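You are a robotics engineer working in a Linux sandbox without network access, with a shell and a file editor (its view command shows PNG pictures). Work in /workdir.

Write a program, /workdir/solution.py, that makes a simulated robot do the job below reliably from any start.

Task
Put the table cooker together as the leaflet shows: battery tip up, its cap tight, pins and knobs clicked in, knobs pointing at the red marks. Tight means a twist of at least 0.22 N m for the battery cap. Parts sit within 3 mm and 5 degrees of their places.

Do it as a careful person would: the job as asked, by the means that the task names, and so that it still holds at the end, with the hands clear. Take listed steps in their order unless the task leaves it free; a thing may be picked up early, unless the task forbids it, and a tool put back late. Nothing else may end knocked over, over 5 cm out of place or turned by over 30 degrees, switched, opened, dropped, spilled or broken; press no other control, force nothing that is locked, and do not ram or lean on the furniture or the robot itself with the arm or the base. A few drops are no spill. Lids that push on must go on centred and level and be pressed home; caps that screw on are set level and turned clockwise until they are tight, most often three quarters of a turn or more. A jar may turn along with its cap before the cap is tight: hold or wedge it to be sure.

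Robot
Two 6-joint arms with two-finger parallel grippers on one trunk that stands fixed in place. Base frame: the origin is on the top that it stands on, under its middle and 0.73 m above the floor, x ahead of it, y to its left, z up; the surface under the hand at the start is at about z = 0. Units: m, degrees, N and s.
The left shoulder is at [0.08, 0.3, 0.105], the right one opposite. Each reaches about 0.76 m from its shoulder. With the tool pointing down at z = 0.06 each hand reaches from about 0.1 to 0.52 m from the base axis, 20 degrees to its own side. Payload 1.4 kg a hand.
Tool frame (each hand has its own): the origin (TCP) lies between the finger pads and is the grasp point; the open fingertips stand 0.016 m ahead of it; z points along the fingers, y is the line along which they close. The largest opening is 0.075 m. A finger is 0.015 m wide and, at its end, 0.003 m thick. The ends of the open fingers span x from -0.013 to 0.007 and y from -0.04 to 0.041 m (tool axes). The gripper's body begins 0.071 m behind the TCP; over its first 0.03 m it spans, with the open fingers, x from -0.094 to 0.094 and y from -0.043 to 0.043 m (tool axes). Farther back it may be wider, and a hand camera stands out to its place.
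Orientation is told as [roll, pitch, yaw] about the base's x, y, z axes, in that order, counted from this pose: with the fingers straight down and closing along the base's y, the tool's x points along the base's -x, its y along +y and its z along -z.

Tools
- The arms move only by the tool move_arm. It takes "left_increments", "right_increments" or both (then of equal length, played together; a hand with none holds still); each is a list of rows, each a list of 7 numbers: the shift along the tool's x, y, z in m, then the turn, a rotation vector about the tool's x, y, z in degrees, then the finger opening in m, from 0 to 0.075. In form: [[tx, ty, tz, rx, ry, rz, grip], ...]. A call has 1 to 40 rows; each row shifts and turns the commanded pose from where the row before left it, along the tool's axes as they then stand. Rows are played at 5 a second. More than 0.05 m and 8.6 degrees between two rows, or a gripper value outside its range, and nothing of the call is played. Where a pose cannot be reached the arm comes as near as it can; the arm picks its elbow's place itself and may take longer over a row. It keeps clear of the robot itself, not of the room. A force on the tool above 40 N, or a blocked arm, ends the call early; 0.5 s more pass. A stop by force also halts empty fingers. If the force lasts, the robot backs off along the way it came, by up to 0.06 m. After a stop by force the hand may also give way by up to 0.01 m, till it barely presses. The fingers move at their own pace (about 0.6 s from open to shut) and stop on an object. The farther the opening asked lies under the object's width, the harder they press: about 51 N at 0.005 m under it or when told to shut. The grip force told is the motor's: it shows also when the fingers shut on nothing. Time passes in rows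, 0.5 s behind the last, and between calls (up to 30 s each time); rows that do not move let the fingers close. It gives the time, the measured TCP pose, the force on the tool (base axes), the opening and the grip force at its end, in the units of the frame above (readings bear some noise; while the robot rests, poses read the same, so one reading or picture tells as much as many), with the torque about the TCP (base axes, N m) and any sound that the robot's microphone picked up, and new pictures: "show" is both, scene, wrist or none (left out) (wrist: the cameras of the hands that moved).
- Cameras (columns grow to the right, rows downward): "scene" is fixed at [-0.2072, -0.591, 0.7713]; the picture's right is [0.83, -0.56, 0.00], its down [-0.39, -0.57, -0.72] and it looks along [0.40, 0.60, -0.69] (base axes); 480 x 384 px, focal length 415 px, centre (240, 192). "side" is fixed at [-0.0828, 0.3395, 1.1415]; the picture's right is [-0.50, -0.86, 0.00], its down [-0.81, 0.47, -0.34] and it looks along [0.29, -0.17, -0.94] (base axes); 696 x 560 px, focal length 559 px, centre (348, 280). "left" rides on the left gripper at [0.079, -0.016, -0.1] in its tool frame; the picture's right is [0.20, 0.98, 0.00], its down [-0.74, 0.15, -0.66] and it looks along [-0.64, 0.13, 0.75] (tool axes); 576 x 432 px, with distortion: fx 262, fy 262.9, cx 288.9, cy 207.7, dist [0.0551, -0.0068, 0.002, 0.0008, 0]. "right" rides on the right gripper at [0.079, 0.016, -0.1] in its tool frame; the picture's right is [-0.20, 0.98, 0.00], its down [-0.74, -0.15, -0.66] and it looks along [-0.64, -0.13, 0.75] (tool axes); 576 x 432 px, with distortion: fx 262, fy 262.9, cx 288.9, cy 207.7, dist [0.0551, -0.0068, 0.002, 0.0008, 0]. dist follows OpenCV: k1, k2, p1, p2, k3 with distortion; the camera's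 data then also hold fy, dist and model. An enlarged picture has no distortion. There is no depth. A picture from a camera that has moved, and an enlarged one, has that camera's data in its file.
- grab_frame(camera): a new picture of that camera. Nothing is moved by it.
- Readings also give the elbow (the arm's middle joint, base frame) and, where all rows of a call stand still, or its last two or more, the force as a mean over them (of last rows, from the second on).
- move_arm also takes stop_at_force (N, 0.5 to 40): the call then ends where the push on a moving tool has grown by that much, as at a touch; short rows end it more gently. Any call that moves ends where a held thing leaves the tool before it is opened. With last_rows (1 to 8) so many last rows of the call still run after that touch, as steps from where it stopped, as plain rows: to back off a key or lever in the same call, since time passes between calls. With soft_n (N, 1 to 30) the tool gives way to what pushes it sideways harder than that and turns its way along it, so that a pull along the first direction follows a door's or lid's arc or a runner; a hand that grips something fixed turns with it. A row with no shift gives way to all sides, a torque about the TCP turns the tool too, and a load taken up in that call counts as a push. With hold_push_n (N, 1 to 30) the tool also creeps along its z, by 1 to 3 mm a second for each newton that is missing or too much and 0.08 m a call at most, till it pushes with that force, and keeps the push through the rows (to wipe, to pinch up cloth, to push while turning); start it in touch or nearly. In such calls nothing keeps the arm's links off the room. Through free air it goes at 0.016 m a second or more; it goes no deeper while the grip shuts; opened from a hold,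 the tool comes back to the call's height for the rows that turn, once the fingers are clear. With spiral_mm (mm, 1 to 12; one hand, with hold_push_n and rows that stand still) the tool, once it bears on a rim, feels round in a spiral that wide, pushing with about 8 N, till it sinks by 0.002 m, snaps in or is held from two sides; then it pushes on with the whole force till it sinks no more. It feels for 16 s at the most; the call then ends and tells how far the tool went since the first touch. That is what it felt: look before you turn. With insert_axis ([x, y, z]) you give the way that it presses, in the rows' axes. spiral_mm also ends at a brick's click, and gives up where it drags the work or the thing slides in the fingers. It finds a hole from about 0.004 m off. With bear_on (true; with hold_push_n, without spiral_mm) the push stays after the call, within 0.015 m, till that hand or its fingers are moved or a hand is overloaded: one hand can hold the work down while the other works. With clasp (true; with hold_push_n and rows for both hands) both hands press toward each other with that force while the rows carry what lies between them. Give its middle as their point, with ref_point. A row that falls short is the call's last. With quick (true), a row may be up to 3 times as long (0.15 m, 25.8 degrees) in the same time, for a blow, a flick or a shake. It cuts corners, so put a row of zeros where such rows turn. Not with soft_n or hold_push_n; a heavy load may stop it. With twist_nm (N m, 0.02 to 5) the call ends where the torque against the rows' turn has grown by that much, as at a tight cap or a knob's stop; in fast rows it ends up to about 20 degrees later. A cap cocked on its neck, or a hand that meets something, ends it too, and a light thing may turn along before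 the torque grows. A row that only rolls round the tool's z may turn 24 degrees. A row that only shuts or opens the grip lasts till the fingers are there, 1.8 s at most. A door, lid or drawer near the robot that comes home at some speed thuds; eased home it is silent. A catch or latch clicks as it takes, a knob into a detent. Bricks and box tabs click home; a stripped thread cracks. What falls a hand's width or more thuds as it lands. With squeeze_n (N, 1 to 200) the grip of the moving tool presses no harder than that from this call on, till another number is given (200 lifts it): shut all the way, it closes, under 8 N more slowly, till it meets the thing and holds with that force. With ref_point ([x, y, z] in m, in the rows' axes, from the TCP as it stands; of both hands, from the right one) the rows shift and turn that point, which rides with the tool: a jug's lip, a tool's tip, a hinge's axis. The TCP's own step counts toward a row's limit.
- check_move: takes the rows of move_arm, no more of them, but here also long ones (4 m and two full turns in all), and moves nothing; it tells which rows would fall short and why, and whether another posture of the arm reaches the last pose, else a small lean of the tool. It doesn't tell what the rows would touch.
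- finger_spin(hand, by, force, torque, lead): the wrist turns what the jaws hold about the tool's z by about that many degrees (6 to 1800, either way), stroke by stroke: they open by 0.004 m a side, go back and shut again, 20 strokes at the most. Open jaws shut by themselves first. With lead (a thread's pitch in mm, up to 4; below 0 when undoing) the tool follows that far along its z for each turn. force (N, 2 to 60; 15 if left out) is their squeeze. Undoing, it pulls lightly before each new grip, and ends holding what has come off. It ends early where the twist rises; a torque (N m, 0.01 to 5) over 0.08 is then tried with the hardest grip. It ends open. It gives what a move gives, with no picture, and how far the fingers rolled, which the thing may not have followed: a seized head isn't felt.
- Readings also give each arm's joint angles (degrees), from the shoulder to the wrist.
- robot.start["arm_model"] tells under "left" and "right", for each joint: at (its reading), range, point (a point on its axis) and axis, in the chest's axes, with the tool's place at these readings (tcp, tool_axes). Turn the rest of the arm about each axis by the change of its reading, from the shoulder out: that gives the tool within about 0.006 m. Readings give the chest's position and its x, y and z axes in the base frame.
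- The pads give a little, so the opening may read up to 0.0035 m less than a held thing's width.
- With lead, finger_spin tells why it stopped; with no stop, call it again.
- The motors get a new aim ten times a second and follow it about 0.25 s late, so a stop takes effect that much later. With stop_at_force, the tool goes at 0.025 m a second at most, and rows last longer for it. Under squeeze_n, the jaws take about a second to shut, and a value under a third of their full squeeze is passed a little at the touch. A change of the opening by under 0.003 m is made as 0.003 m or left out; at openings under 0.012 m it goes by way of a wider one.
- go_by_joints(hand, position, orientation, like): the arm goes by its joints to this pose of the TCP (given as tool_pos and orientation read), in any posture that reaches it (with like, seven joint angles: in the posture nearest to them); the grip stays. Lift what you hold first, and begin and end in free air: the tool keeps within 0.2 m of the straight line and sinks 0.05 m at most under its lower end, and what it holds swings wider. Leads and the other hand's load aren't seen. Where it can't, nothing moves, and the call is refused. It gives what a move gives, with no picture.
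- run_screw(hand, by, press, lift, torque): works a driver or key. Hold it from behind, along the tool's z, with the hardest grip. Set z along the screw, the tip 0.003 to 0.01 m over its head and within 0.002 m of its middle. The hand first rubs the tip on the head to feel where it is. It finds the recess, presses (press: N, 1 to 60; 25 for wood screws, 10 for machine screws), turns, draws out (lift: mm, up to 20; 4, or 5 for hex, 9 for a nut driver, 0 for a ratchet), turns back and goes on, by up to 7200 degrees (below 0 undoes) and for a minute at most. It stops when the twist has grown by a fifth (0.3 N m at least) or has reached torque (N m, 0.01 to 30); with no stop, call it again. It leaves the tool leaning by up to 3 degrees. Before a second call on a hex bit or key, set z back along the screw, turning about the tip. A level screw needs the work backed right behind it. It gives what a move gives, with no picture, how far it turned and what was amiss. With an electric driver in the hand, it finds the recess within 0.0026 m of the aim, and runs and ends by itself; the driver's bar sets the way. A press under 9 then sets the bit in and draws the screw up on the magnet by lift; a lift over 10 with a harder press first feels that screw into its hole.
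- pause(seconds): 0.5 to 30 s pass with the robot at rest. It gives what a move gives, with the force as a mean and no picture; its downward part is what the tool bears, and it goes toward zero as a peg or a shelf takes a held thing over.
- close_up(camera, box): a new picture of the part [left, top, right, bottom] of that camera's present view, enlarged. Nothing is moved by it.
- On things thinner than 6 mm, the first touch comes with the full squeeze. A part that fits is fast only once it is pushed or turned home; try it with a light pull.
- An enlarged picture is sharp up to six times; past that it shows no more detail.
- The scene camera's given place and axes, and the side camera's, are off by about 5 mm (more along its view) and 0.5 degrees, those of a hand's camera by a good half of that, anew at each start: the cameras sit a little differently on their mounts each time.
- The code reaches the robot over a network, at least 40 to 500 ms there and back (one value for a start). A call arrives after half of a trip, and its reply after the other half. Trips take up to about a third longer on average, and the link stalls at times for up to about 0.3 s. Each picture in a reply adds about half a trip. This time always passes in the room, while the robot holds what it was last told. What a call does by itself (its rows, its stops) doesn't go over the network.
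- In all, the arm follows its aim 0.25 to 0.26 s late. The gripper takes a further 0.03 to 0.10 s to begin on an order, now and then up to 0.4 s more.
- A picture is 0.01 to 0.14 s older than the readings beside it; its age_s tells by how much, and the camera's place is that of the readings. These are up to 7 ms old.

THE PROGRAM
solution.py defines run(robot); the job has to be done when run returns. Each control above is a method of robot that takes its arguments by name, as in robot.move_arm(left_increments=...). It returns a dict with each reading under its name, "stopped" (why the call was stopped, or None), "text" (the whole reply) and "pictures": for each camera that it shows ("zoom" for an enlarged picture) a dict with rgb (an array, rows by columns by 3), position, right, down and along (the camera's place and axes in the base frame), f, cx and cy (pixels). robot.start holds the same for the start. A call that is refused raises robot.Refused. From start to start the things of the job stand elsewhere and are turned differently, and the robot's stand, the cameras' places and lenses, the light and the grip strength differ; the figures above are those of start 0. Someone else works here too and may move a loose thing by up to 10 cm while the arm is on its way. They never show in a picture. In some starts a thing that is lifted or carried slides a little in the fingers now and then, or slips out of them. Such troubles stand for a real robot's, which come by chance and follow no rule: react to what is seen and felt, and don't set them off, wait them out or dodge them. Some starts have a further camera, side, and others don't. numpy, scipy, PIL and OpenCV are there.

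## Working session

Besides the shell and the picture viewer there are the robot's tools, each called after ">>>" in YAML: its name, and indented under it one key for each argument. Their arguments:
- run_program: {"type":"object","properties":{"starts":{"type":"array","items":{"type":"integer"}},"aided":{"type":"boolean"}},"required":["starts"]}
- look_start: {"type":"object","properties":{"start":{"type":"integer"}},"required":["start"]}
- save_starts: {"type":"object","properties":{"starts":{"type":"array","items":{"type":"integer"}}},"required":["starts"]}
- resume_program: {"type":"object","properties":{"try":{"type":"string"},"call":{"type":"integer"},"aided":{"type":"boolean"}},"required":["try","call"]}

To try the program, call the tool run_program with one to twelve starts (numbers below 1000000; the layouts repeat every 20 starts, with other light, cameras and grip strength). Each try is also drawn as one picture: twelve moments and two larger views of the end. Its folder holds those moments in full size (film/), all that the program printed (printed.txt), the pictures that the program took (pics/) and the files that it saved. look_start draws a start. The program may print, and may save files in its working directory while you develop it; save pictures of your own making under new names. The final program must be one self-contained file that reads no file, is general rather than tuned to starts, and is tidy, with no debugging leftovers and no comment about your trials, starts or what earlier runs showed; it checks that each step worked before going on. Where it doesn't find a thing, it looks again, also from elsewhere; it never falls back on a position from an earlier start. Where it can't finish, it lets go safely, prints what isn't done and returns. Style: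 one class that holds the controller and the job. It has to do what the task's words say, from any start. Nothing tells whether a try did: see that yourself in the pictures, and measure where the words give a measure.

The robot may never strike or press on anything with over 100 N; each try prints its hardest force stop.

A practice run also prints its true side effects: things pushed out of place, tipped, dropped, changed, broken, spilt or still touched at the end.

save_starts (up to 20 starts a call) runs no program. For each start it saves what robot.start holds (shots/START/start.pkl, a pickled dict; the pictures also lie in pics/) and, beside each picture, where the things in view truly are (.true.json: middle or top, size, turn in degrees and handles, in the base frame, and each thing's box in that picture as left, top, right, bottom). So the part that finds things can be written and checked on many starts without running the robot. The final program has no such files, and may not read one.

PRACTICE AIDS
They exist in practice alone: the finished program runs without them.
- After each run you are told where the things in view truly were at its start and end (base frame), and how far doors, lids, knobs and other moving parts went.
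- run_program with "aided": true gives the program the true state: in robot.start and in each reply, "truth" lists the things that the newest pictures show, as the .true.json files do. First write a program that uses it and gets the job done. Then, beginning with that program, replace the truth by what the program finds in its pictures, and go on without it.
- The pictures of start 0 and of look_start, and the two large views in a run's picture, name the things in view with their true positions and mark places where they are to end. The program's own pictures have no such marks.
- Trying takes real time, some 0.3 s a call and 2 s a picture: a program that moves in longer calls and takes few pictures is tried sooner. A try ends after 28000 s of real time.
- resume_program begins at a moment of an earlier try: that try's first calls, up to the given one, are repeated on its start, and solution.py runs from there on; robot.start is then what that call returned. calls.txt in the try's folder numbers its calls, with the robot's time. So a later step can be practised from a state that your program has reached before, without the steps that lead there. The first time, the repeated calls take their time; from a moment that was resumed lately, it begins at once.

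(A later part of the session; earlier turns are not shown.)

```bash
cd /workdir/dev; cat src/3_shapes.py
```

```text
# ---------------------------------------------------------------- the things

TOP = 56
COPPER_SOCKET, WHITE_SOCKET = (-26, 26), (-26, -26)
NECK, TIMER, GAS = (66.1, -137), (-4, -137), (-62, -137)


def cooker_shape():
    """Origin on the table under the burner, x toward the gas inlet."""
    solids = [block(slab((-100, 100), (-177, 93), (8, TOP), 14, 1.5), 'light'),
              turned(tube(0, 46, TOP, TOP + 5, 1.55), 'light'),
              turned(tube(0, 6.9, TOP + 5, TOP + 30.8, 1.2), 'brass'),
              turned(tube(17.1, 19.45, TOP, TOP + 9.2, .45), 'dark', NECK)]
    for at, colour in ((COPPER_SOCKET, 'copper'), (WHITE_SOCKET, 'light')):
        solids.append(turned(tube(3.05, 6.95, TOP + 5, TOP + 15, .8, .85), colour, at))
    for x, y in (TIMER, GAS):
        solids += [turned(tube(0, 11, TOP, TOP + 4, 1), 'light', (x, y)),
                   turned(tube(0, 3.9, TOP + 4, TOP + 21.9, .8), 'brass', (x, y)),
                   patch([(x + 23.1, y), (x + 29.1, y - 4.8), (x + 29.1, y + 4.8)], TOP, 'red')]
    return solids


def guard_shape():
    solids = [turned(tube(66.4, 70.5, 0, 22), 'dark')]
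    for T in turn(2, np.arange(4) * np.pi / 2):
        slot = apply(T, box((53.6, 64.2), (-3.3, 3.3), (0, 0)))
        solids += [block(apply(T, box((50, 66.9), (-7.5, 7.5), (0, 22))), 'dark'),
                   patch(slot[:, :2], 22, 'dark')]
    return solids


def rest_shape():
    """Origin under the tenon, x along the arm."""
    side = plate([(-7.7, 15.2), (10.7, 15.2), (10.5, 42.5), (30.2, 48.9), (30.2, 56), (-4.4, 56), (-9.4, 51)], 3, .8)
    leg, arm = [block(np.vstack(side[i]), 'dark') for i in ([0, 1, 2, 5, 6], [2, 3, 4, 5])]
    return joined(leg, arm) + [block(box((-5, 5), (-3, 3), (0, 15.3)), 'dark')]


def knob_shape(colour):
    """x along the white stripe."""
    return [turned(tube(0, 15, 0, 11, .85), colour), turned(tube(0, 14.25, 11, 12.85, .5, 0, .5), colour),
            block(box((-13.9, 13.9), (-4.2, 4.2), (10.85, 25), 1.35), colour),
            patch(list(product((2.7, 12.8), (-1.33, 1.33))), 25, 'light')]


def pin_shape(colour, tip, length):
    return [turned([(0, 0), (2.2, 0), (3, .8), (3, 9), (0, 9)], None),
            turned(tube(0, 5.5, 9, 29, .8, 0, .8), colour), turned(tube(0, tip, 29, length), None)]


SHAPES = {
    'cooker': cooker_shape(),
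    'rack': [block(slab((-154.7, 79.2), (-47.3, 16.5), (0, 18.7), 5.5, .85), 'brown')],
    'drip pan': [turned([(47.15, 0), (73.1, 0), (73.1, 9.6), (79.5, 18), (78.2, 18), (72.4, 9.6),
                         (72.4, 1.3), (47.15, 1.3)], 'light')],
    'copper pin': pin_shape('copper', 2.5, 37),
    'white pin': pin_shape('light', .9, 35),
    'burner head': [turned([(7.45, 0), (27, 0), (28, 1), (28, 15), (27, 16), (20, 16), (20, 19.3),
                            (19.3, 20), (17.7, 20), (17, 19.3), (17, 16), (8.45, 16), (7.45, 15)], 'light')],
    'flame ring': [turned(tube(20.3, 28.8, 0, 12, .85, .85, .9), 'brass')],
    'crown': [turned(tube(7.45, 13, 0, 22, .8, .8, .8), 'brass')],
    'ring cover': [turned([(18.5, 5), (28, 5), (29.5, 6.5), (29.5, 10.5), (28, 12), (18.5, 12), (17, 10.5), (17, 6.5)], 'dark'),
                   turned(tube(17, 19.5, 0, 5), 'dark')],
    'crown cover': [turned(tube(0, 14.5, 6, 14, 1.5, 0, 1.5), 'dark'), turned(tube(0, 6.75, 0, 6), 'dark')],
    'wind guard': guard_shape(),
    'pot rest': rest_shape(),
    'battery': [turned(tube(0, 16.5, 0, 42), 'blue'), turned(tube(0, 16.5, 42, 59, .5), 'brass'),
                turned(tube(0, 4.5, 59, 61), None)],
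    'cap': [turned(tube(0, 22.5, 0, 17.6, .9), 'dark')],
    'collar': [turned(tube(11.55, 22, 0, 8, 1.8), 'light', smooth=(2, 3))],
    'black knob': knob_shape('dark'),
    'red knob': knob_shape('red'),
}
RACK_PITCH = 38 * MM
RACK_SLOTS = shift((np.arange(4) - 1.5) * RACK_PITCH, 0, 4 * MM) @ turn(2, -np.pi / 2)
FULL_RACK = SHAPES['rack'] + [solid for T in RACK_SLOTS for solid in moved(SHAPES['pot rest'], T)]

# The leaflet's steps: each part with its seat on the cooker (x, y, z in mm, and its turn in degrees).
STEPS = [('drip pan', 0, 0, TOP, 0), ('copper pin', *COPPER_SOCKET, 62, 0), ('white pin', *WHITE_SOCKET, 62, 0),
         ('burner head', 0, 0, 61, 0), ('flame ring', 0, 0, 77, 0), ('crown', 0, 0, 77, 0),
         ('ring cover', 0, 0, 84, 0), ('crown cover', 0, 0, 93, 0), ('wind guard', 0, 0, 57.3, 45),
         *[('pot rest', -61.2 * np.cos(a * DEG), -61.2 * np.sin(a * DEG), 64, a) for a in (45, 135, -135, -45)],
         ('battery', *NECK, 10, 0), ('cap', *NECK, TOP + 1, 0), ('collar', *TIMER, TOP, 0), ('collar', *GAS, TOP, 0),
         ('black knob', *GAS, 64.5, 0), ('red knob', *TIMER, 64.5, 0)]
PINS, KNOBS = ('copper pin', 'white pin'), ('black knob', 'red knob')
LOOSE = ('drip pan', 'wind guard', 'pot rest')


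def symmetries(kind, T):
    """The poses that leave a part as it is at T."""
    step = 360 if kind in (*KNOBS, 'pot rest') else 90 if kind == 'wind guard' else 10
    return T @ turn(2, np.arange(0, 360, 180 if kind in PINS and T[2, 2] < .7 else step) * DEG)


def lying_poses(kind):
    """The ways in which a loose part lies on the table."""
    if kind in PINS:
        heading, slope = np.array(list(product(range(0, 360, 20), (0, 22, -22)))).T * DEG
        return (shift(z=5.5 * MM + abs(slope) * .012) @ turn(2, heading) @ turn(1, np.pi / 2 + slope)
                @ pose(p=-middle_of(kind)))
    return turn(2, np.arange(0, 360 if kind in KNOBS else 90 if kind == 'wind guard' else 1, 15) * DEG)


def look_alikes(kind, T):
    """A pose, and the one end for end if the part looks much the same that way."""
    middle = pose(p=middle_of(kind))
    if kind in KNOBS or kind in PINS and T[2, 2] < .7:
        return [T, T @ middle @ turn(2 if kind in KNOBS else 0, np.pi) @ inv(middle)]
    return [T]


def middle_of(kind):
    return np.mean(bounds(SHAPES[kind]), 0)


def laid_down(kind, T):
    """A measured pose, set right by the table if the part lies on it."""
    if apply(T, SKINS[kind][:, :3])[:, 2].min() > .012 or kind not in PINS and T[2, 2] < np.cos(5 * DEG):
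        return T
    if kind not in PINS:
        return upright(T)
    middle, heading, slope = apply(T, middle_of(kind)), np.arctan2(T[1, 2], T[0, 2]), -np.arcsin(T[2, 2])
    if abs(slope) < 8 * DEG:
        middle[2], slope = 5.5 * MM, 0
    return pose(p=middle) @ turn(2, heading) @ turn(1, np.pi / 2 + slope) @ pose(p=-middle_of(kind))


# The main colour and the width of each kind of loose part.
LOOKS = {kind: (SHAPES[kind][1 if kind in PINS else 0].colour, np.ptp(bounds(SHAPES[kind]), axis=0)[0])
         for kind, *_ in STEPS if kind != 'pot rest'}

# For each kind: how far above its seat it starts to engage (mm), and the push that sets it home (N).
FITS = {'drip pan': (15, 0), 'copper pin': (9, 30), 'white pin': (9, 30), 'burner head': (26, 0),
        'flame ring': (4, 0), 'crown': (10, 0), 'ring cover': (16, 0), 'crown cover': (7, 0), 'wind guard': (17, 0),
        'pot rest': (15.5, 0), 'battery': (55, 0), 'cap': (9, 0), 'collar': (5, 0),
        'black knob': (13.5, 30), 'red knob': (13.5, 30)}

# For each round kind: the height of the finger tips on it, and its width there (mm).
ROUND_GRIPS = {'burner head': (5, 56), 'flame ring': (2, 57.2), 'crown': (13.5, 26), 'ring cover': (6.8, 59),
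               'crown cover': (5, 29), 'battery': (51, 33), 'cap': (4, 45), 'collar': (1.3, 44),
               'black knob': (2.5, 30), 'red knob': (2.5, 30)}


def pinch(frame, tilt, width, cost=0., lead=1., gap=9):
    """A grasp that closes along a frame's y with the finger tips at its origin, tilted camera side down."""
    corner = lead * 3.5 * np.clip(tilt / 30, -1, 1)
    rise = bool(lead) * (6.3 - abs(corner)) * np.sin(abs(tilt) * DEG)
    T = frame @ shift(z=rise * MM) @ DOWN @ turn(1, -tilt * DEG) @ shift((.7 - corner) * MM, 0, -16 * MM)
    return Record(T=T, width=width * MM, opening=min((width + 2 * gap) * MM, OPEN), cost=cost)


def grasps_of(kind):
    """The ways to hold a part, as tool poses in its frame."""
    tilts, flips = (0, 10, -10, 20, -20, 30, 40), turn(2, np.array([0, np.pi]))
    if kind in ROUND_GRIPS:
        tips, width = ROUND_GRIPS[kind]
        return [pinch(R @ shift(z=tips * MM), tilt, width, (tilt / 25) ** 2) for tilt in tilts
                for R in turn(2, np.arange(0, 360 if kind in KNOBS else 1, 15) * DEG)]
    if kind == 'drip pan':
        flare = shift(0, 74 * MM, 10.8 * MM) @ turn(0, -27 * DEG)
        return [pinch(flare @ R, tilt, 2.5, (tilt / 20) ** 2, gap=7) for tilt in (0, 12, -12) for R in flips]
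    if kind == 'wind guard':
        return [pinch(turn(2, a * DEG) @ shift(0, 68.4 * MM, 15.5 * MM) @ R, tilt, 4.3, (tilt / 25) ** 2, gap=3.9)
                for tilt in tilts for a in (25, 45, 65) for R in flips]
    if kind == 'pot rest':
        return [pinch(shift(2 * MM, 0, 32 * MM) @ R, tilt, 6, (tilt / 40) ** 2, gap=7)
                for tilt in range(-40, 51, 10) for R in flips]
    across = [pinch(shift(np.sign(tilt) * (4.3 - 6.3 * abs(np.cos(tilt * DEG))) * MM, 0,
                          (19 - 4.5 * np.cos(tilt * DEG)) * MM), tilt, 11, lead=0, gap=5)
              for size in (*range(35, 66, 5), 75, 90, 105, 120, 135) for tilt in (size, -size)]
    return across


GRASPS = {kind: grasps_of(kind) for kind in FITS}

# A finger's section at three heights: z, back x, front x, inner face (back, front), thickness.
FINGER = np.array([(16, -7, 5.6, 0, 0, 2.54), (-10.85, -28.3, 6, .4, -.3, 7.1),
                   (-55.5, -72.2, 5.7, 3.9, 2.5, 25.9)])
PALM = block(box((-95, 8), (-45, 45), (-100, -62)))


def finger_shapes(opening):
    """The two fingers in the tool frame."""
    levels = np.array([[(front, b, z), (front, thick, z), (back, a, z), (back, thick * (1 if z > 0 else .8), z)]
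                       for z, back, front, a, b, thick in FINGER]) + Y * opening / 2 / MM
    solids = [block(np.vstack(levels[k:k + 2]) * [1, sign, 1], creases=False) for sign in (1, -1) for k in (0, 1)]
    for s in solids:
        heights = s.edges[:, :2, 2]
        keep_edges(s, (np.ptp(heights, axis=1) > MM) | (heights[:, 0] > 0))
    return solids


def beads(start, end, radius):
    """A row of balls (x, y, z, radius), given in mm."""
    count = int(norm(np.subtract(end, start)) / max(.8 * radius, 3)) + 2
    return np.c_[np.linspace(start, end, count), np.full(count, radius)] * MM


def finger_balls():
    rows = []
    for z in (14.8, 12, 9, 5.5, 2, -2, -7, -13, -20, -28, -37, -47, -57):
        _, back, front, _, inner, outer = [np.interp(-z, -FINGER[:, 0], column) for column in FINGER.T]
        r = (outer - inner) / 2
        rows.append(beads((back + r, inner + r, z), (front - r, inner + r, z), r))
    return np.vstack(rows)


FINGER_BALLS = finger_balls()
LINK_BALLS = [beads((0, 0, -70), (15, 0, 5), 48),
              beads((70, 0, 0), (264, 0, 0), 44),
              np.vstack([beads((0, 0, 0), (40, 0, 50), 42), beads((70, 0, 42), (252, 0, 0), 38)]),
              np.vstack([beads((0, 0, 50), (0, 0, 0), 38), beads((40, 0, 0), (78, 0, 0), 38)]),
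              np.vstack([beads((-44, 0, -170), (-44, 0, -115), 36), beads((-10, 0, -150), (75, 0, -125), 16),
                         beads((86, -14, -108), (86, 14, -108), 22)]
                        + [beads((-80, y, -82), (-8, y, -82), 23) for y in (-27, 0, 27)])]


def hand_balls(opening):
    finger = FINGER_BALLS + [0, opening / 2, 0, 0]
    return np.vstack([finger, finger * [1, -1, 1, 1], LINK_BALLS[-1]])


def skin(solids, step=5 * MM):
    """Balls of no size along the edges of a shape."""
    points = np.vstack([outline(solids, eye, step)[0] for eye in (Z + .01 * X, .01 * X - Z)])
    points = points[np.unique((points / step).round(), axis=0, return_index=True)[1]]
    return np.c_[points, np.zeros(len(points))]


SKINS = {kind: skin(solids) for kind, solids in SHAPES.items()}


def place_balls(T, balls):
    centres = apply(T, balls[:, :3])
    return np.concatenate([centres, np.broadcast_to(balls[:, 3:], centres.shape[:-1] + (1,))], -1)
```

```bash
cd /workdir/dev; cat src/4_vision.py src/5_colour.py
```

```text
# ---------------------------------------------------------------- pictures

def told_pose(picture):
    u, _, v = np.linalg.svd(np.c_[picture['right'], picture['down'], picture['along']])
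    return pose(u @ v, picture['position'])


def make_view(picture, T, wood=None):
    """A picture with its lens and the camera's pose T."""
    tones = np.log(picture['rgb'].astype(np.float32) + 20)
    return Record(rgb=picture['rgb'], tones=tones, T=T, size=np.array(tones.shape[1::-1]),
                  f=np.array([picture['f'], picture.get('fy') or picture['f']]),
                  centre=np.array([picture['cx'], picture['cy']]), dist=picture.get('dist'),
                  blurred={}, wood=wood, labels=None)


def project(view, points):
    """Pixels of points in the camera's frame."""
    depth = np.maximum(points[..., 2], .4 * norm(points[..., :2], axis=-1) + 1e-6)
    x, y = points[..., 0] / depth, points[..., 1] / depth
    if view.dist is not None:
        k1, k2, p1, p2, k3 = view.dist
        r = x * x + y * y
        gain = 1 + np.minimum(r, 3) * (k1 + np.minimum(r, 3) * (k2 + np.minimum(r, 3) * k3))
        x, y = x * gain + 2 * p1 * x * y + p2 * (r + 2 * x * x), y * gain + p1 * (r + 2 * y * y) + 2 * p2 * x * y
    return view.centre + view.f * np.stack([x, y], -1)


def unproject(view, pixels):
    """Rays through pixels, in the camera's frame."""
    rays = np.ones(np.shape(pixels)[:-1] + (3,))
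    rays[..., :2] = (pixels - view.centre) / view.f
    for _ in range(6):
        rays[..., :2] += .9 * (pixels - project(view, rays)) / view.f
    return rays


def inside(view, pixels, border=0):
    return ((pixels > border) & (pixels < view.size - border)).all(-1)


def sample(image, pixels):
    grid = np.atleast_3d(pixels).reshape(-1, pixels.shape[-2], 2).astype(np.float32) - .5
    values = cv2.remap(image, grid[..., 0], grid[..., 1], cv2.INTER_LINEAR, borderMode=cv2.BORDER_REPLICATE)
    return values.reshape(pixels.shape[:-1] + image.shape[2:])


def on_level(view, pixels, z):
    """Where the rays through pixels meet the level z."""
    rays = unproject(view, pixels) @ view.T[:3, :3].T
    return view.T[:3, 3] + rays * (z - view.T[2, 3]) / np.minimum(rays[..., 2:], -1e-3)


def smoothed(view, sigma):
    if sigma not in view.blurred:
        view.blurred[sigma] = cv2.GaussianBlur(view.tones, (0, 0), sigma)
    return view.blurred[sigma]


def model_edges(view, solids, T, scenery, spacing, border=4):
    """Pixels, normals, edge numbers and pose derivatives of the edges that show of solids at T."""
    eye, to_camera = apply(inv(T), view.T[:3, 3]), inv(view.T) @ T
    step = spacing * max(box_distance(*bounds(solids), eye), .08) / view.f[0]
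    P, tangents, numbers = outline(solids, eye, step)
    keep = inside(view, project(view, apply(to_camera, P)), border)
    keep[keep] = in_sight([(solids, T), *scenery], apply(T, P[keep]), view.T[:3, 3])
    P, tangents, seen = P[keep], tangents[keep], apply(to_camera, P[keep])
    pixels = project(view, seen)
    G = np.stack([project(view, seen + 1e-5 * axis) - pixels for axis in to_camera[:3, :3].T], -1) / 1e-5
    normals = np.einsum('nij,nj->ni', G, tangents)[:, ::-1] * [-1, 1]
    normals /= norm(normals, axis=1)[:, None] + 1e-9
    g = np.einsum('ni,nij->nj', normals, G)
    return Record(pixels=pixels, normals=normals, numbers=numbers[keep], J=np.c_[g, np.cross(P, g)], points=P)


def picture_edges(view, edges, width):
    """Offsets and strengths of the four likeliest picture edges along each model normal."""
    steps = np.arange(-int(3 * width) - 5, int(3 * width) + 6)
    lines = edges.pixels[:, None] + steps[:, None] * edges.normals[:, None]
    aside = edges.normals[:, None, ::-1] * [1, -1]
    tones = sum(sample(smoothed(view, .7 if width < 3 else 1.2), lines + a * aside) for a in (-1.5, 0, 1.5))
    slope = norm(tones[:, 2:] - tones[:, :-2], axis=2) / 6
    a, b, c = slope[:, :-2], slope[:, 1:-1], slope[:, 2:]
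    peak = (b > a) & (b >= c)
    offsets = steps[2:-2] + np.where(peak, .5 * (a - c) / np.minimum(a - 2 * b + c, -1e-9), 0)
    strengths = peak * b * b / (b * b + .025 ** 2)
    best = np.argsort(-strengths * np.exp(-.12 * (offsets / width) ** 2), 1)[:, :4]
    return np.take_along_axis(offsets, best, 1), np.take_along_axis(strengths, best, 1)


def rival_edges(edges, spacing):
    """Offsets along each normal of other model edges that run alongside."""
    near = cKDTree(edges.pixels).query(edges.pixels, min(16, len(edges.pixels)))[1]
    D, n = edges.pixels[near] - edges.pixels[:, None], edges.normals[:, None]
    alongside = ((edges.numbers[near] != edges.numbers[:, None]) & (abs((edges.normals[near] * n).sum(2)) > .9)
                 & (abs(D[..., 0] * n[..., 1] - D[..., 1] * n[..., 0]) < .6 * spacing))
    offsets = np.where(alongside, (D * n).sum(2), 1e3)
    return np.take_along_axis(offsets, np.argsort(abs(offsets), 1)[:, :3], 1)


def fit(view, solids, T, prior, doubt, scenery=(), widths=(8, 5, 3, 2, 1.3, 1), spacing=6):
    """Move solids from T onto the picture's edges, given a prior pose and its covariance."""
    weight = inv(doubt)
    for width in widths:
        edges = model_edges(view, solids, T, scenery, spacing)
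        if len(edges.pixels) < 12:
            return Record(T=T, score=0, doubt=doubt)
        offsets, strengths = picture_edges(view, edges, width)
        rivals, J, step, pull = rival_edges(edges, spacing), edges.J, np.zeros(6), weight @ offset(prior, T)
        for _ in range(8):
            misses = offsets - (J @ step)[:, None]
            own = np.exp(-.5 * (misses / width) ** 2)
            others = np.exp(-.5 * ((misses[..., None] - rivals[:, None]) / width) ** 2).sum(2)
            votes = strengths * own / (own + others + .3)
            total = votes.sum(1) + 1e-12
            weighted = J.T * np.minimum(total, .8) / (2 * width * width)
            step = np.linalg.solve(weighted @ J + weight, weighted @ ((votes * offsets).sum(1) / total) - pull)
        T = nudge(T, step)
    return Record(T=T, score=(strengths * own).max(1).mean(), doubt=inv(weighted @ J + weight))


def slide(view, solids, T, reach, scenery=(), cell=3, count=1):
    """The best (score, pose) pairs among sideways shifts of up to reach pixels."""
    edges = model_edges(view, solids, T, scenery, 2 * cell, -reach // 2)
    if len(edges.pixels) < 12:
        return []
    small = cv2.resize(smoothed(view, .6 * cell), None, fx=1 / cell, fy=1 / cell, interpolation=cv2.INTER_AREA)
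    gx, gy = cv2.Sobel(small, -1, 1, 0) / 8, cv2.Sobel(small, -1, 0, 1) / 8
    xx, yy, xy = (gx * gx).sum(2), (gy * gy).sum(2), (gx * gy).sum(2)
    r = int(reach / cell) + 1
    fields = [np.pad(g / (xx + yy + .02 ** 2), 2 * r + 2) for g in (xx - yy, 2 * xy, .3 * (xx + yy))]
    scores = np.zeros((2 * r + 1, 2 * r + 1), np.float32)
    for (u, v), (a, b) in zip((edges.pixels / cell).astype(int) + r + 2, edges.normals):
        window = np.s_[v:v + 2 * r + 1, u:u + 2 * r + 1]
        scores += fields[0][window] * (a * a - b * b) + fields[1][window] * (2 * a * b) + fields[2][window]
    peaks = np.argwhere(scores == cv2.dilate(scores, np.ones((5, 5))))
    middle, found = edges.pixels.mean(0), []
    for v, u in sorted(peaks, key=lambda i: -scores[tuple(i)])[:count]:
        rays = unproject(view, np.array([middle, middle + cell * np.array([u - r, v - r])]))
        moved = view.T @ swing(*rays) @ inv(view.T) @ T
        found.append((scores[v, u] / len(edges.pixels), moved))
    return found


COLOURS = ('wood', 'light', 'dark', 'brass', 'copper', 'red', 'blue', 'brown')


def shades(view):
    """Brightness, redness and blueness of each pixel."""
    tones = np.log(cv2.GaussianBlur(view.rgb.astype(np.float32), (0, 0), 1) + 4)
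    return np.stack([tones.mean(2), tones[..., 0] - tones[..., 1], tones[..., 2] - tones[..., 1]], -1)


def wood_shade(views):
    """The shade of the table top as one camera shows it."""
    S = np.vstack([shades(view)[::4, ::4].reshape(-1, 3) for view in views])
    return np.median(S[(S[:, 0] > 3.8) & (abs(S[:, 1] - .3) < .18) & (abs(S[:, 2] + .5) < .28)], 0)


def colours(view):
    """For each pixel its index in COLOURS, judged against the table top."""
    if view.labels is None:
        bright, red, blue = np.moveaxis(shades(view) - view.wood, -1, 0)
        warm = red + .55 * blue
        wood = ((abs(blue) < .12) & (abs(warm) < .06) & (bright > -.8)).astype(np.float32)
        window = (int(.35 * view.f[0]) | 1,) * 2
        bright = bright - cv2.blur(bright * wood, window) / (cv2.blur(wood, window) + .003)
        view.labels = np.select(
            [(warm > .3) & (blue > -.6 * warm + .2), (warm > .15) & (red > .22), (blue < -.3) & (warm < -.1),
             blue > .6, (bright < -.35) & (blue > .14), blue > .16, warm > .055],
            [5, 4, 3, 6, 2, 1, 7]).astype(np.uint8)
    return view.labels


def colour_at(view, pixels):
    u, v = np.moveaxis(np.clip(pixels, 0, view.size - 1).astype(int), -1, 0)
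    return colours(view)[v, u]


def corners(solids, T):
    return apply(T, list(product(*zip(*bounds(solids)))))


def likeness(view, solids, T, scenery=()):
    """How well the picture's colours match solids at T, from 0 to 1."""
    frame = project(view, apply(inv(view.T), corners(solids, T)))
    low, high = np.maximum(frame.min(0) - 3, 0), np.minimum(frame.max(0) + 3, view.size)
    if (high - low).min() < 4:
        return 0
    pixels = np.stack(np.meshgrid(*np.linspace(low, high, 44).T), -1).reshape(-1, 2)
    eye, ends = view.T[:3, 3], apply(view.T, 2 * unproject(view, pixels))
    hits = [cast(S, apply(inv(U), eye), (ends - eye) @ U[:3, :3]) for S, U in [(solids, T), *scenery]]
    depths, which = np.array([t for t, _ in hits]), hits[0][1]
    wanted = np.array([COLOURS.index(s.colour) if s.colour else -1 for s in solids] + [-1])[which]
    own, bare = (wanted >= 0) & (depths.argmin(0) == 0), depths.min(0) == 1
    if own.sum() < 20:
        return 0
    found = colour_at(view, pixels)
    spill = (found[bare] == np.bincount(wanted[own]).argmax()).sum()
    return (found == wanted)[own].sum() / (own.sum() + spill)


def blobs(view, mask):
    """Middle, least and greatest width of each patch of the mask that has wood around it."""
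    mask = cv2.morphologyEx(mask.astype(np.uint8), cv2.MORPH_OPEN, np.ones((2, 2)))
    found = []
    for contour in cv2.findContours(cv2.dilate(mask, np.ones((3, 3))), cv2.RETR_CCOMP, cv2.CHAIN_APPROX_NONE)[0]:
        pixels = contour[:, 0] + .5
        if -cv2.contourArea(contour, True) < 35:
            continue
        outward = pixels - pixels.mean(0)
        around = pixels + 4 * outward / (norm(outward, axis=1)[:, None] + 1e-9)
        bare = ((colour_at(view, around) == 0) & inside(view, around)).mean()
        (x, y), sides, _ = cv2.minAreaRect((on_level(view, pixels, 8 * MM)[:, :2] / MM).astype(np.float32))
        centre, sides = np.array([x, y, 8]) * MM, np.sort(sides) * MM
        away = norm(centre - view.T[:3, 3])
        if bare > .2 and away < min(.6, 1.7 * view.T[2, 3]):
            found.append(Record(centre=centre, width=sides[0] - 1.5 * away / view.f[0], length=sides[1], bare=bare))
    return found


def grid(xs, ys, step, z=0):
    x, y = np.meshgrid(np.arange(*xs, step), np.arange(*ys, step), indexing='ij')
    return np.stack([x, y, np.full_like(x, z)], -1)


def spot_large(view, solids, count=4):
    """Likely poses of a big flat-topped thing, from its top's outline and colour."""
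    step, top = 4 * MM, solids[0]
    pixels = project(view, apply(inv(view.T), cells := grid((-.1, .75), (-.3, .85), step, top.high[2])))
    shown = inside(view, pixels, 2).astype(np.float32)
    tones = cv2.GaussianBlur(sample(smoothed(view, .7), pixels), (0, 0), 1.2)
    gx, gy = cv2.Sobel(tones, -1, 0, 1) / 8, cv2.Sobel(tones, -1, 1, 0) / 8
    xx, yy, xy = (gx * gx).sum(2), (gy * gy).sum(2), (gx * gy).sum(2)
    fields = [shown * g / (xx + yy + .02 ** 2) for g in (xx - yy, 2 * xy)]
    fields.append(shown * (colour_at(view, pixels) == COLOURS.index(top.colour)))
    middle = (top.low + top.high) / 2 * [1, 1, 0]
    points, tangents, _ = outline(solids, middle + 9 * Z + MM * X, step / 2)
    fill = grid(*np.c_[top.low, top.high][:2], step).reshape(-1, 3)
    r, found = int(norm(top.high - middle) / step) + 3, []
    for R in turn(2, np.arange(-180, 180, 4) * DEG):
        a, b = apply(R, tangents)[:, :2].T
        scores = 0
        for field, where, value in zip(fields, (points, points, fill), (b * b - a * a, -2 * a * b, .5)):
            kernel = np.zeros((2 * r + 1,) * 2, np.float32)
            np.add.at(kernel, tuple((apply(R, where - middle)[:, :2] / step + r + .5).astype(int).T),
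                      value / len(where))
            scores = scores + cv2.filter2D(field, -1, kernel, borderType=cv2.BORDER_CONSTANT)
        best = np.unravel_index(scores.argmax(), scores.shape)
        found.append((scores[best], shift(*cells[best][:2]) @ R @ pose(p=-middle)))
    chosen = []
    for _, T in sorted(found, key=lambda f: -f[0]):
        if all(norm(offset(U, T) * [30, 30, 30, 0, 0, 4]) > 1 for U in chosen):
            chosen.append(T)
    return chosen[:count]


def ball_gap(balls, others):
    """Distance of each ball from the nearest of the others."""
    gap = box_distance((others[:, :3] - others[:, 3:]).min(0), (others[:, :3] + others[:, 3:]).max(0), balls[:, :3])
    near = gap < .08
    gap[near] = (norm(balls[near, None, :3] - others[:, :3], axis=2) - others[:, 3]).min(1)
    return gap - balls[:, 3]


def clear_of_balls(balls, points, eye):
    """Which points no ball hides from the eye."""
    rays, centres = points - eye, balls[:, :3] - eye
    length, along = (rays * rays).sum(1)[:, None], rays @ centres.T
    t = np.clip(along / length, 0, 1)
    return ((centres * centres).sum(1) - 2 * t * along + t * t * length > balls[:, 3] ** 2).all(1)
```

```bash
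cd /workdir/dev; cat src/6_class.py
```

```text
# ---------------------------------------------------------------- the room

CELLS = grid((-.14, .86), (-.6, .92), 5 * MM)
POLE = np.vstack([beads((0, 0, 10), (0, 0, 60), 58), beads((-25, 0, 100), (-160, 0, 640), 34)])
BASE_PLATES = [block(box((22, 98), (y - 103, y + 103), (0, 8)), 'dark') for y in (300, -300)]
PARK = np.radians([15, -30, 95, 80, 0, 0])
DETOUR = 2.5
JOINT_WEIGHT = np.array([1, 1, 1, .6, .5, .4])


WALLS = [block(box((0, 2e3), (-3e3, 1e3), (0, 2e3))), block(box((-2e3, 1e3), (0, 2e3), (0, 2e3)))]
TABLE_DEPTH, LEAFLET_WIDTH = .8, .42


def leaflet_shape(foot, ys):
    """A leaflet and its stand, from the x of its foot and the y of its sides."""
    return block([(foot / MM + x, y / MM, z) for y in ys for x, z in ((0, 0), (149, 257), (160, 257), (170, 0))])


def find_corner(blue, seen):
    """The corner between the front and the left wall, from where the table's hue ends."""
    steps = [(np.roll(blue, -1, k) - np.roll(blue, 1, k)) * np.roll(seen, -1, k) * np.roll(seen, 1, k) for k in (0, 1)]
    places, found = np.arange(.55, .9, MM), []
    for R in turn(2, np.arange(-6, 6, .25) * DEG):
        along = np.moveaxis(CELLS @ R[:3, :3], -1, 0)
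        lines = [cv2.GaussianBlur(np.histogram(a, places, weights=np.tanh(step / .08))[0], (1, 0), 1, sigmaY=3).ravel()
                 for a, step in zip(along, steps)]
        found.append((np.max(lines, 1), R @ shift(*places[np.argmax(lines, 1)])))
    strengths, corner = max(found, key=lambda f: f[0].sum())
    return corner if strengths.min() > 3 else None


def find_leaflets(paper, corner, cooker):
    """The leaflet behind the cooker, and whatever hides the front wall's foot at the table's far end."""
    cells, width = grid((-.3, -.05), (-1.4, 0), 5 * MM), round(LEAFLET_WIDTH / (5 * MM))
    paper = on_chart(paper, apply(corner, cells.reshape(-1, 3))).reshape(cells.shape[:2]).astype(np.float32)
    kernel = np.zeros((11, width + 12), np.float32)
    kernel[:3, 6:-6], kernel[3:, 6:-6], kernel[3:, :6], kernel[3:, -6:] = -1, 3 / 8, -3 / 8, -3 / 8
    match = cv2.filter2D(paper - .5, -1, kernel, anchor=(6, 3), borderType=cv2.BORDER_CONSTANT)
    behind = abs(cells[..., 1] + LEAFLET_WIDTH / 2 - (inv(corner) @ cooker)[1, 3]) < .15
    row, column = np.unravel_index((match * behind).argmax(), match.shape)
    foot, side = cells[row, column, :2] - 2.5 * MM
    far = cells[0, np.argmax(np.cumsum(paper[row + 2:, :column + 1].mean(0) - .75)), 1]
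    return [leaflet_shape(foot, (side, side + LEAFLET_WIDTH)), leaflet_shape(foot, (-2, far))]


def on_chart(values, points):
    """The values of the cells under the points."""
    index = ((points - CELLS[0, 0])[:, :2] / (5 * MM)).round().astype(int)
    return values[tuple(np.clip(index, 0, np.array(values.shape) - 1).T)]


def read_joints(reply, side):
    R = Rotation.from_euler('xyz', reply[side + '_orientation'], degrees=True).as_matrix()
    return inverse(SHOULDER[side], pose(R, reply[side + '_tool_pos']) @ DOWN)[0]


def interpolate(start, end, stride, angle):
    """Postures from start to end, so close that hand and wrist move by stride and turn by angle."""
    *_, wrist, tool = links(np.eye(4), np.linspace(start, end, 9))
    steps = offset(tool[:-1], tool[1:])
    count = 8 * max(norm(steps[:, :3], axis=1).max() / stride, norm(steps[:, 3:], axis=1).max() / angle,
                    norm(np.diff(wrist[:, :3, 3], axis=0), axis=1).max() / stride)
    return np.linspace(start, end, int(count) + 2)


class CookerJob:
    """The controller of both arms and the job that it does."""

    def __init__(self, robot):
        self.robot, self.reply = robot, robot.start
        self.random = np.random.default_rng(1)
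        self.arms = [self.new_arm(side) for side in SHOULDER]
        self.left, self.right = self.arms
        self.cooker = Record(name='cooker', kind='cooker', T=None)
        self.rack = Record(name='rack', kind='rack', T=None)
        self.parts = [Record(name=kind, kind=kind, seat=shift(x * MM, y * MM, z * MM) @ turn(2, angle * DEG),
                             T=None, merit=0, done=False) for kind, x, y, z, angle in STEPS]
        self.wide_views, self.examined = [], []
        self.room = Record(T=shift(.6, .54), solids=WALLS + [leaflet_shape(-.21, (-2, 0))], screens=[])
        self.chart, self.clutter, self.headroom = np.zeros(CELLS.shape), None, .115

    def new_arm(self, side):
        reading, picture = read_joints(self.reply, side), self.reply['pictures'][side]
        mount = inv(forward(SHOULDER[side], reading)) @ told_pose(picture)
        return Record(side=side, home=reading, reading=reading, aim=reading, zero=np.zeros(6), sag=np.zeros(6), grip=OPEN,
                      told_root=SHOULDER[side], root=SHOULDER[side], told_mount=mount, mount=mount,
                      lens=make_view(picture, mount), wood=None,
                      park=PARK * [1 if side == 'left' else -1, 1, 1, 1, 1, 1],
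                      part=None, hold=None, grasp=None, cooker_sights=[], finger_sights=[])

    # ------------------------------------------------------------ readings and pictures

    def call(self, control, **arguments):
        reply = getattr(self.robot, control)(**arguments)
        if 'left_tool_pos' in reply:
            self.reply = reply
            for arm in self.arms:
                arm.reading = read_joints(reply, arm.side)
        return reply

    def joints(self, arm):
        return arm.reading + arm.zero

    def tool(self, arm):
        return forward(arm.root, self.joints(arm))

    def opening(self, arm):
        return self.reply[arm.side + '_opening']

    def other(self, arm):
        return self.right if arm is self.left else self.left

    def picture(self, arm, points=None):
        """A view from the hand's camera, enlarged round the points if there are any."""
        if points is None:
            picture = self.call('grab_frame', camera=arm.side)['pictures'][arm.side]
        else:
            size = arm.lens.size
            pixels = np.clip(project(arm.lens, apply(inv(self.tool(arm) @ arm.mount), points)), 0, size)
            half = size * np.clip((np.ptp(pixels, axis=0) / size).max() / 2, 1 / 12, .5)
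            middle = np.clip((pixels.min(0) + pixels.max(0)) / 2, half, size - half)
            frame = np.r_[middle - half, middle + half].round().astype(int).tolist()
            picture = self.call('close_up', camera=arm.side, box=frame)['pictures']['zoom']
        arm.reading = inverse(arm.told_root, told_pose(picture) @ inv(arm.told_mount))[0]
        view = make_view(picture, self.tool(arm) @ arm.mount, arm.wood)
        view.arm, view.reading = arm, arm.reading
        return view

    # ------------------------------------------------------------ what is in the way

    def things(self, skip=()):
        """All that is known to stand on the table or to sit on the cooker."""
        left_out = [*skip, *(arm.part for arm in self.arms)]
        return [thing for thing in (self.cooker, self.rack, *self.parts)
                if thing.T is not None and not any(thing is other for other in left_out)]

    def scenery(self, arm, skip=()):
        """Solids and poses of the things, the hand and what it holds."""
        tool = self.tool(arm)
        found = [(SHAPES[thing.kind], thing.T) for thing in self.things(skip)]
        found.append((finger_shapes(self.opening(arm)) + [PALM], tool))
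        if arm.part and not any(arm.part is thing for thing in skip):
            found.append((SHAPES[arm.part.kind], tool @ arm.hold))
        return found

    def arm_balls(self, arm, q=None):
        frames = links(arm.root, self.joints(arm) if q is None else q)
        return np.concatenate([place_balls(T, balls) for T, balls in zip(frames, LINK_BALLS)], -2)

    def robot_balls(self, arm):
        """The pole and the other arm."""
        other = self.other(arm)
        fingers = place_balls(self.tool(other), np.array([[-.015, 0, -.02, .06]]))
        return np.vstack([POLE, self.arm_balls(other), fingers])

    def gaps(self, arm, q, opening, load=None, skip=()):
        """For postures and each ball of links, fingers, hand and load: its gap to anything, and its height."""
        frames = links(arm.root, q)
        hand = hand_balls(opening) if load is None else np.vstack([hand_balls(opening), load])
        groups = [place_balls(T, balls) for T, balls in zip(frames, LINK_BALLS[:-1] + [hand])]
        balls = np.concatenate(groups[:0:-1], 1)
        flat = balls.reshape(-1, 4)
        gap = np.minimum(self.room_at(flat[:, :3], skip) - flat[:, 3], ball_gap(flat, self.robot_balls(arm)))
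        gap, fingers = gap.reshape(len(q), -1), 2 * len(FINGER_BALLS)
        outer = np.concatenate([groups[4][:, :fingers:9], groups[4][:, fingers:]], 1)
        inner = np.concatenate([groups[0], groups[1], groups[2][:, :-2]], 1)
        own = norm(outer[:, :, None, :3] - inner[:, None, :, :3], axis=3) - outer[..., 3:] - inner[:, None, :, 3]
        gap[:, -1] = np.minimum(gap[:, -1], own.min((1, 2)) + .012)
        return gap, (balls[..., 2] - balls[..., 3])[:, :-len(LINK_BALLS[1])]

    def clearance(self, arm, q, opening, load=None, skip=()):
        """For each posture, the least gap to anything and the least height over the table."""
        return [values.min(1) for values in self.gaps(arm, q, opening, load, skip)]

    def room_at(self, points, skip=()):
        """How far points are from the room and from all that stands on the table."""
        gap = np.minimum(distance(self.room.solids, apply(inv(self.room.T), points)), distance(BASE_PLATES, points))
        for thing in self.things(skip):
            span = corners(SHAPES[thing.kind], thing.T)
            away = box_distance(span.min(0), span.max(0), points)
            near = away < np.minimum(gap, .08)
            if near.any():
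                away[near] = distance(SHAPES[thing.kind], apply(inv(thing.T), points[near]))
            gap = np.minimum(gap, away)
        if self.clutter is not None:
            gap = np.minimum(gap, np.hypot(on_chart(self.clutter, points), np.maximum(points[:, 2] - .07, 0)))
        return gap

    def load(self, arm):
        return place_balls(arm.hold, SKINS[arm.part.kind]) if arm.part else None

    # ------------------------------------------------------------ moving

    def play(self, arm, aims, **options):
        """Command a row of joint postures; tells whether they all ran."""
        aims = np.clip(aims, JOINT_MIN + .5 * DEG, JOINT_MAX - .5 * DEG)
        poses = forward(arm.told_root, np.vstack([arm.aim, aims]))
        steps = offset(poses[:-1], poses[1:])
        rows = np.c_[steps[:, :3], steps[:, 3:] / DEG, np.full(len(steps), arm.grip)]
        for first in range(0, len(rows), 40):
            reply = self.call('move_arm', **{arm.side + '_increments': rows[first:first + 40].tolist()}, **options)
            if reply['stopped']:
                arm.aim = arm.reading
                return False
        arm.aim = aims[-1]
        return True

    def move(self, arm, aims, **options):
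        if not self.play(arm, aims, **options):
            raise RuntimeError(f'the {arm.side} arm was stopped: {self.reply["stopped"]}')

    def glide(self, arm, postures, rest=2):
        """Follow straight joint paths through true postures, slowing at each."""
        aims = [arm.aim]
        for q in postures:
            end = q - arm.zero + arm.sag
            count = int(1.3 * len(interpolate(aims[-1], end, .04, 7.5 * DEG))) + 1
            pace = np.minimum(np.minimum(np.arange(count) + 1, count - np.arange(count)), max(count / 5, 1))
            aims += list(aims[-1] + (end - aims[-1]) * (np.cumsum(pace) / pace.sum())[:, None])
        self.move(arm, aims[1:] + aims[-1:] * rest)

    def route(self, arm, goal):
        """Postures on a free way to the goal: the shortest through a lazily checked road map."""
        start, opening, load = self.joints(arm), max(self.opening(arm), arm.grip), self.load(arm)
        ends = np.array([start, goal])
        end_gaps, end_heights = self.clearance(arm, ends, opening, load)
        end_points = forward(arm.root, ends)[:, :3, 3]

        def free(q):
            gap, height = self.clearance(arm, q, opening, load)
            away = norm((forward(arm.root, q)[:, None, :3, 3] - end_points)[..., :2], axis=2)
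            return ((gap > np.minimum((end_gaps - 2 * MM - .2 * abs(end_gaps) + .2 * away).min(1), .018))
                    & (height > np.minimum((end_heights - 2 * MM + .6 * away).min(1), self.headroom)))

        nodes, checked = ends, {}
        for scatter in (0, .2, .35, .6, .9, .9):
            if scatter:
                mix = self.random.choice([0, 1, .3, .5, .7], (70, 1))
                fresh = start + mix * (goal - start) + scatter * self.random.normal(size=(70, 6))
                fresh[:, 1:4] += (PARK - fresh)[:, 1:4] * self.random.uniform(0, scatter, (70, 1))
                fresh = np.clip(fresh, JOINT_MIN + 3 * DEG, JOINT_MAX - 3 * DEG)
                nodes = np.vstack([nodes, fresh[self.well_posed(arm, fresh) & free(fresh)]])
            lengths = norm((nodes[:, None] - nodes) * JOINT_WEIGHT, axis=2) + .15
            for _ in range(120):
                for edge in [edge for edge, ok in checked.items() if not ok]:
                    lengths[edge] = lengths[edge[::-1]] = 0
                before, path = dijkstra(lengths, indices=1, return_predecessors=True)[1], [0]
                if before[0] < 0:
                    break
                while path[-1] != 1:
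                    path.append(before[path[-1]])
                for edge in zip(path, path[1:]):
                    if edge not in checked:
                        q = interpolate(*nodes[list(edge)], .012, 6 * DEG)
                        checked[edge] = self.well_posed(arm, q).all() and free(q[::4]).all() and free(q).all()
                    if not checked[edge]:
                        break
                else:
                    return nodes[path[1:]]
        raise RuntimeError(f'no free way for the {arm.side} arm')

    def shake_along(self, arm, tools, sizes):
        """Go through tool poses with a slight shake that frees the joints of their friction."""
        q, room = self.postures(arm, tools)
        if room[-1] < -2 * DEG:
            raise RuntimeError(f'the {arm.side} arm does not reach that far')
        wobble = (sizes * (-1) ** np.arange(len(q)))[:, None] * dead_band(q[-1]) * [1, 1, -1, 1, 1, 1]
        widest = norm(offset(forward(arm.root, q + wobble), forward(arm.root, q - wobble))[:, 3:], axis=1)
        wobble *= np.minimum(6.2 * DEG / (widest + 1e-9), 1)[:, None]
        aims = np.vstack([q + wobble, q[-1]]) - arm.zero + arm.sag
        self.move(arm, np.vstack([interpolate(arm.aim, aims[0], .03, 7 * DEG)[1:-1], aims]))

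    def ease(self, arm, target, speed=.02, rows=10):
        """Go straight to a tool pose and let the shake die away there over so many rows."""
        start = forward(arm.root, arm.aim + arm.zero - arm.sag)
        way = offset(start, target)
        count = int(max(norm(way[:3]) / (.2 * speed), norm(way[3:]) / (2 * DEG))) + 1
        tools = nudge(start, way * np.minimum(np.arange(1, count + rows + 1) / count, 1)[:, None])
        self.shake_along(arm, tools, np.r_[np.full(count, 2.6), np.linspace(2.6, 1.3, rows)])

    def settle(self, arm, target, tolerance, tries=5):
        """Bring the tool, or the part in it, to rest within a tolerance, learning how the joints sag."""
        goal, point = inverse(arm.root, target)[0], arm.hold if arm.part else np.eye(4)
        for _ in range(tries):
            self.ease(arm, target, speed=.04)
            error = offset(self.tool(arm) @ point, target @ point)
            miss = ((target - self.tool(arm)) @ point)[:3, 3]
            arm.sag = np.clip(arm.sag + .7 * (goal - self.joints(arm)), -2 * DEG, 2 * DEG)
            if max(norm(miss * [1, 1, .4]), .04 * norm(error[3:])) < tolerance:
                break
        return error

    def set_grip(self, arm, opening):
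        arm.grip = opening
        self.move(arm, [arm.aim])

    def well_posed(self, arm, q):
        """Which postures the arm will really take when it is told their tool poses."""
        again, room = inverse(arm.root, forward(arm.root, q))
        return (room > -4 * DEG) & (abs(again - q).max(-1) < 1e-4)

    def travel(self, arm, goal, rest=2):
        """Go to a posture, with the other arm out of the way."""
        self.park(self.other(arm))
        self.glide(arm, self.route(arm, goal), rest)

    def parked(self, arm):
        return abs(self.joints(arm) - arm.park).max() < 6 * DEG

    def park(self, arm):
        if not self.parked(arm):
            self.glide(arm, self.route(arm, arm.park), 0)

    def postures(self, arm, tools):
        """True joint angles for tool poses, and the room left at the joint limits."""
        q, room = inverse(arm.root, tools)
        return q, np.minimum(room + 3 * DEG, np.minimum(q - arm.zero - JOINT_MIN, JOINT_MAX - q + arm.zero).min(-1))
```

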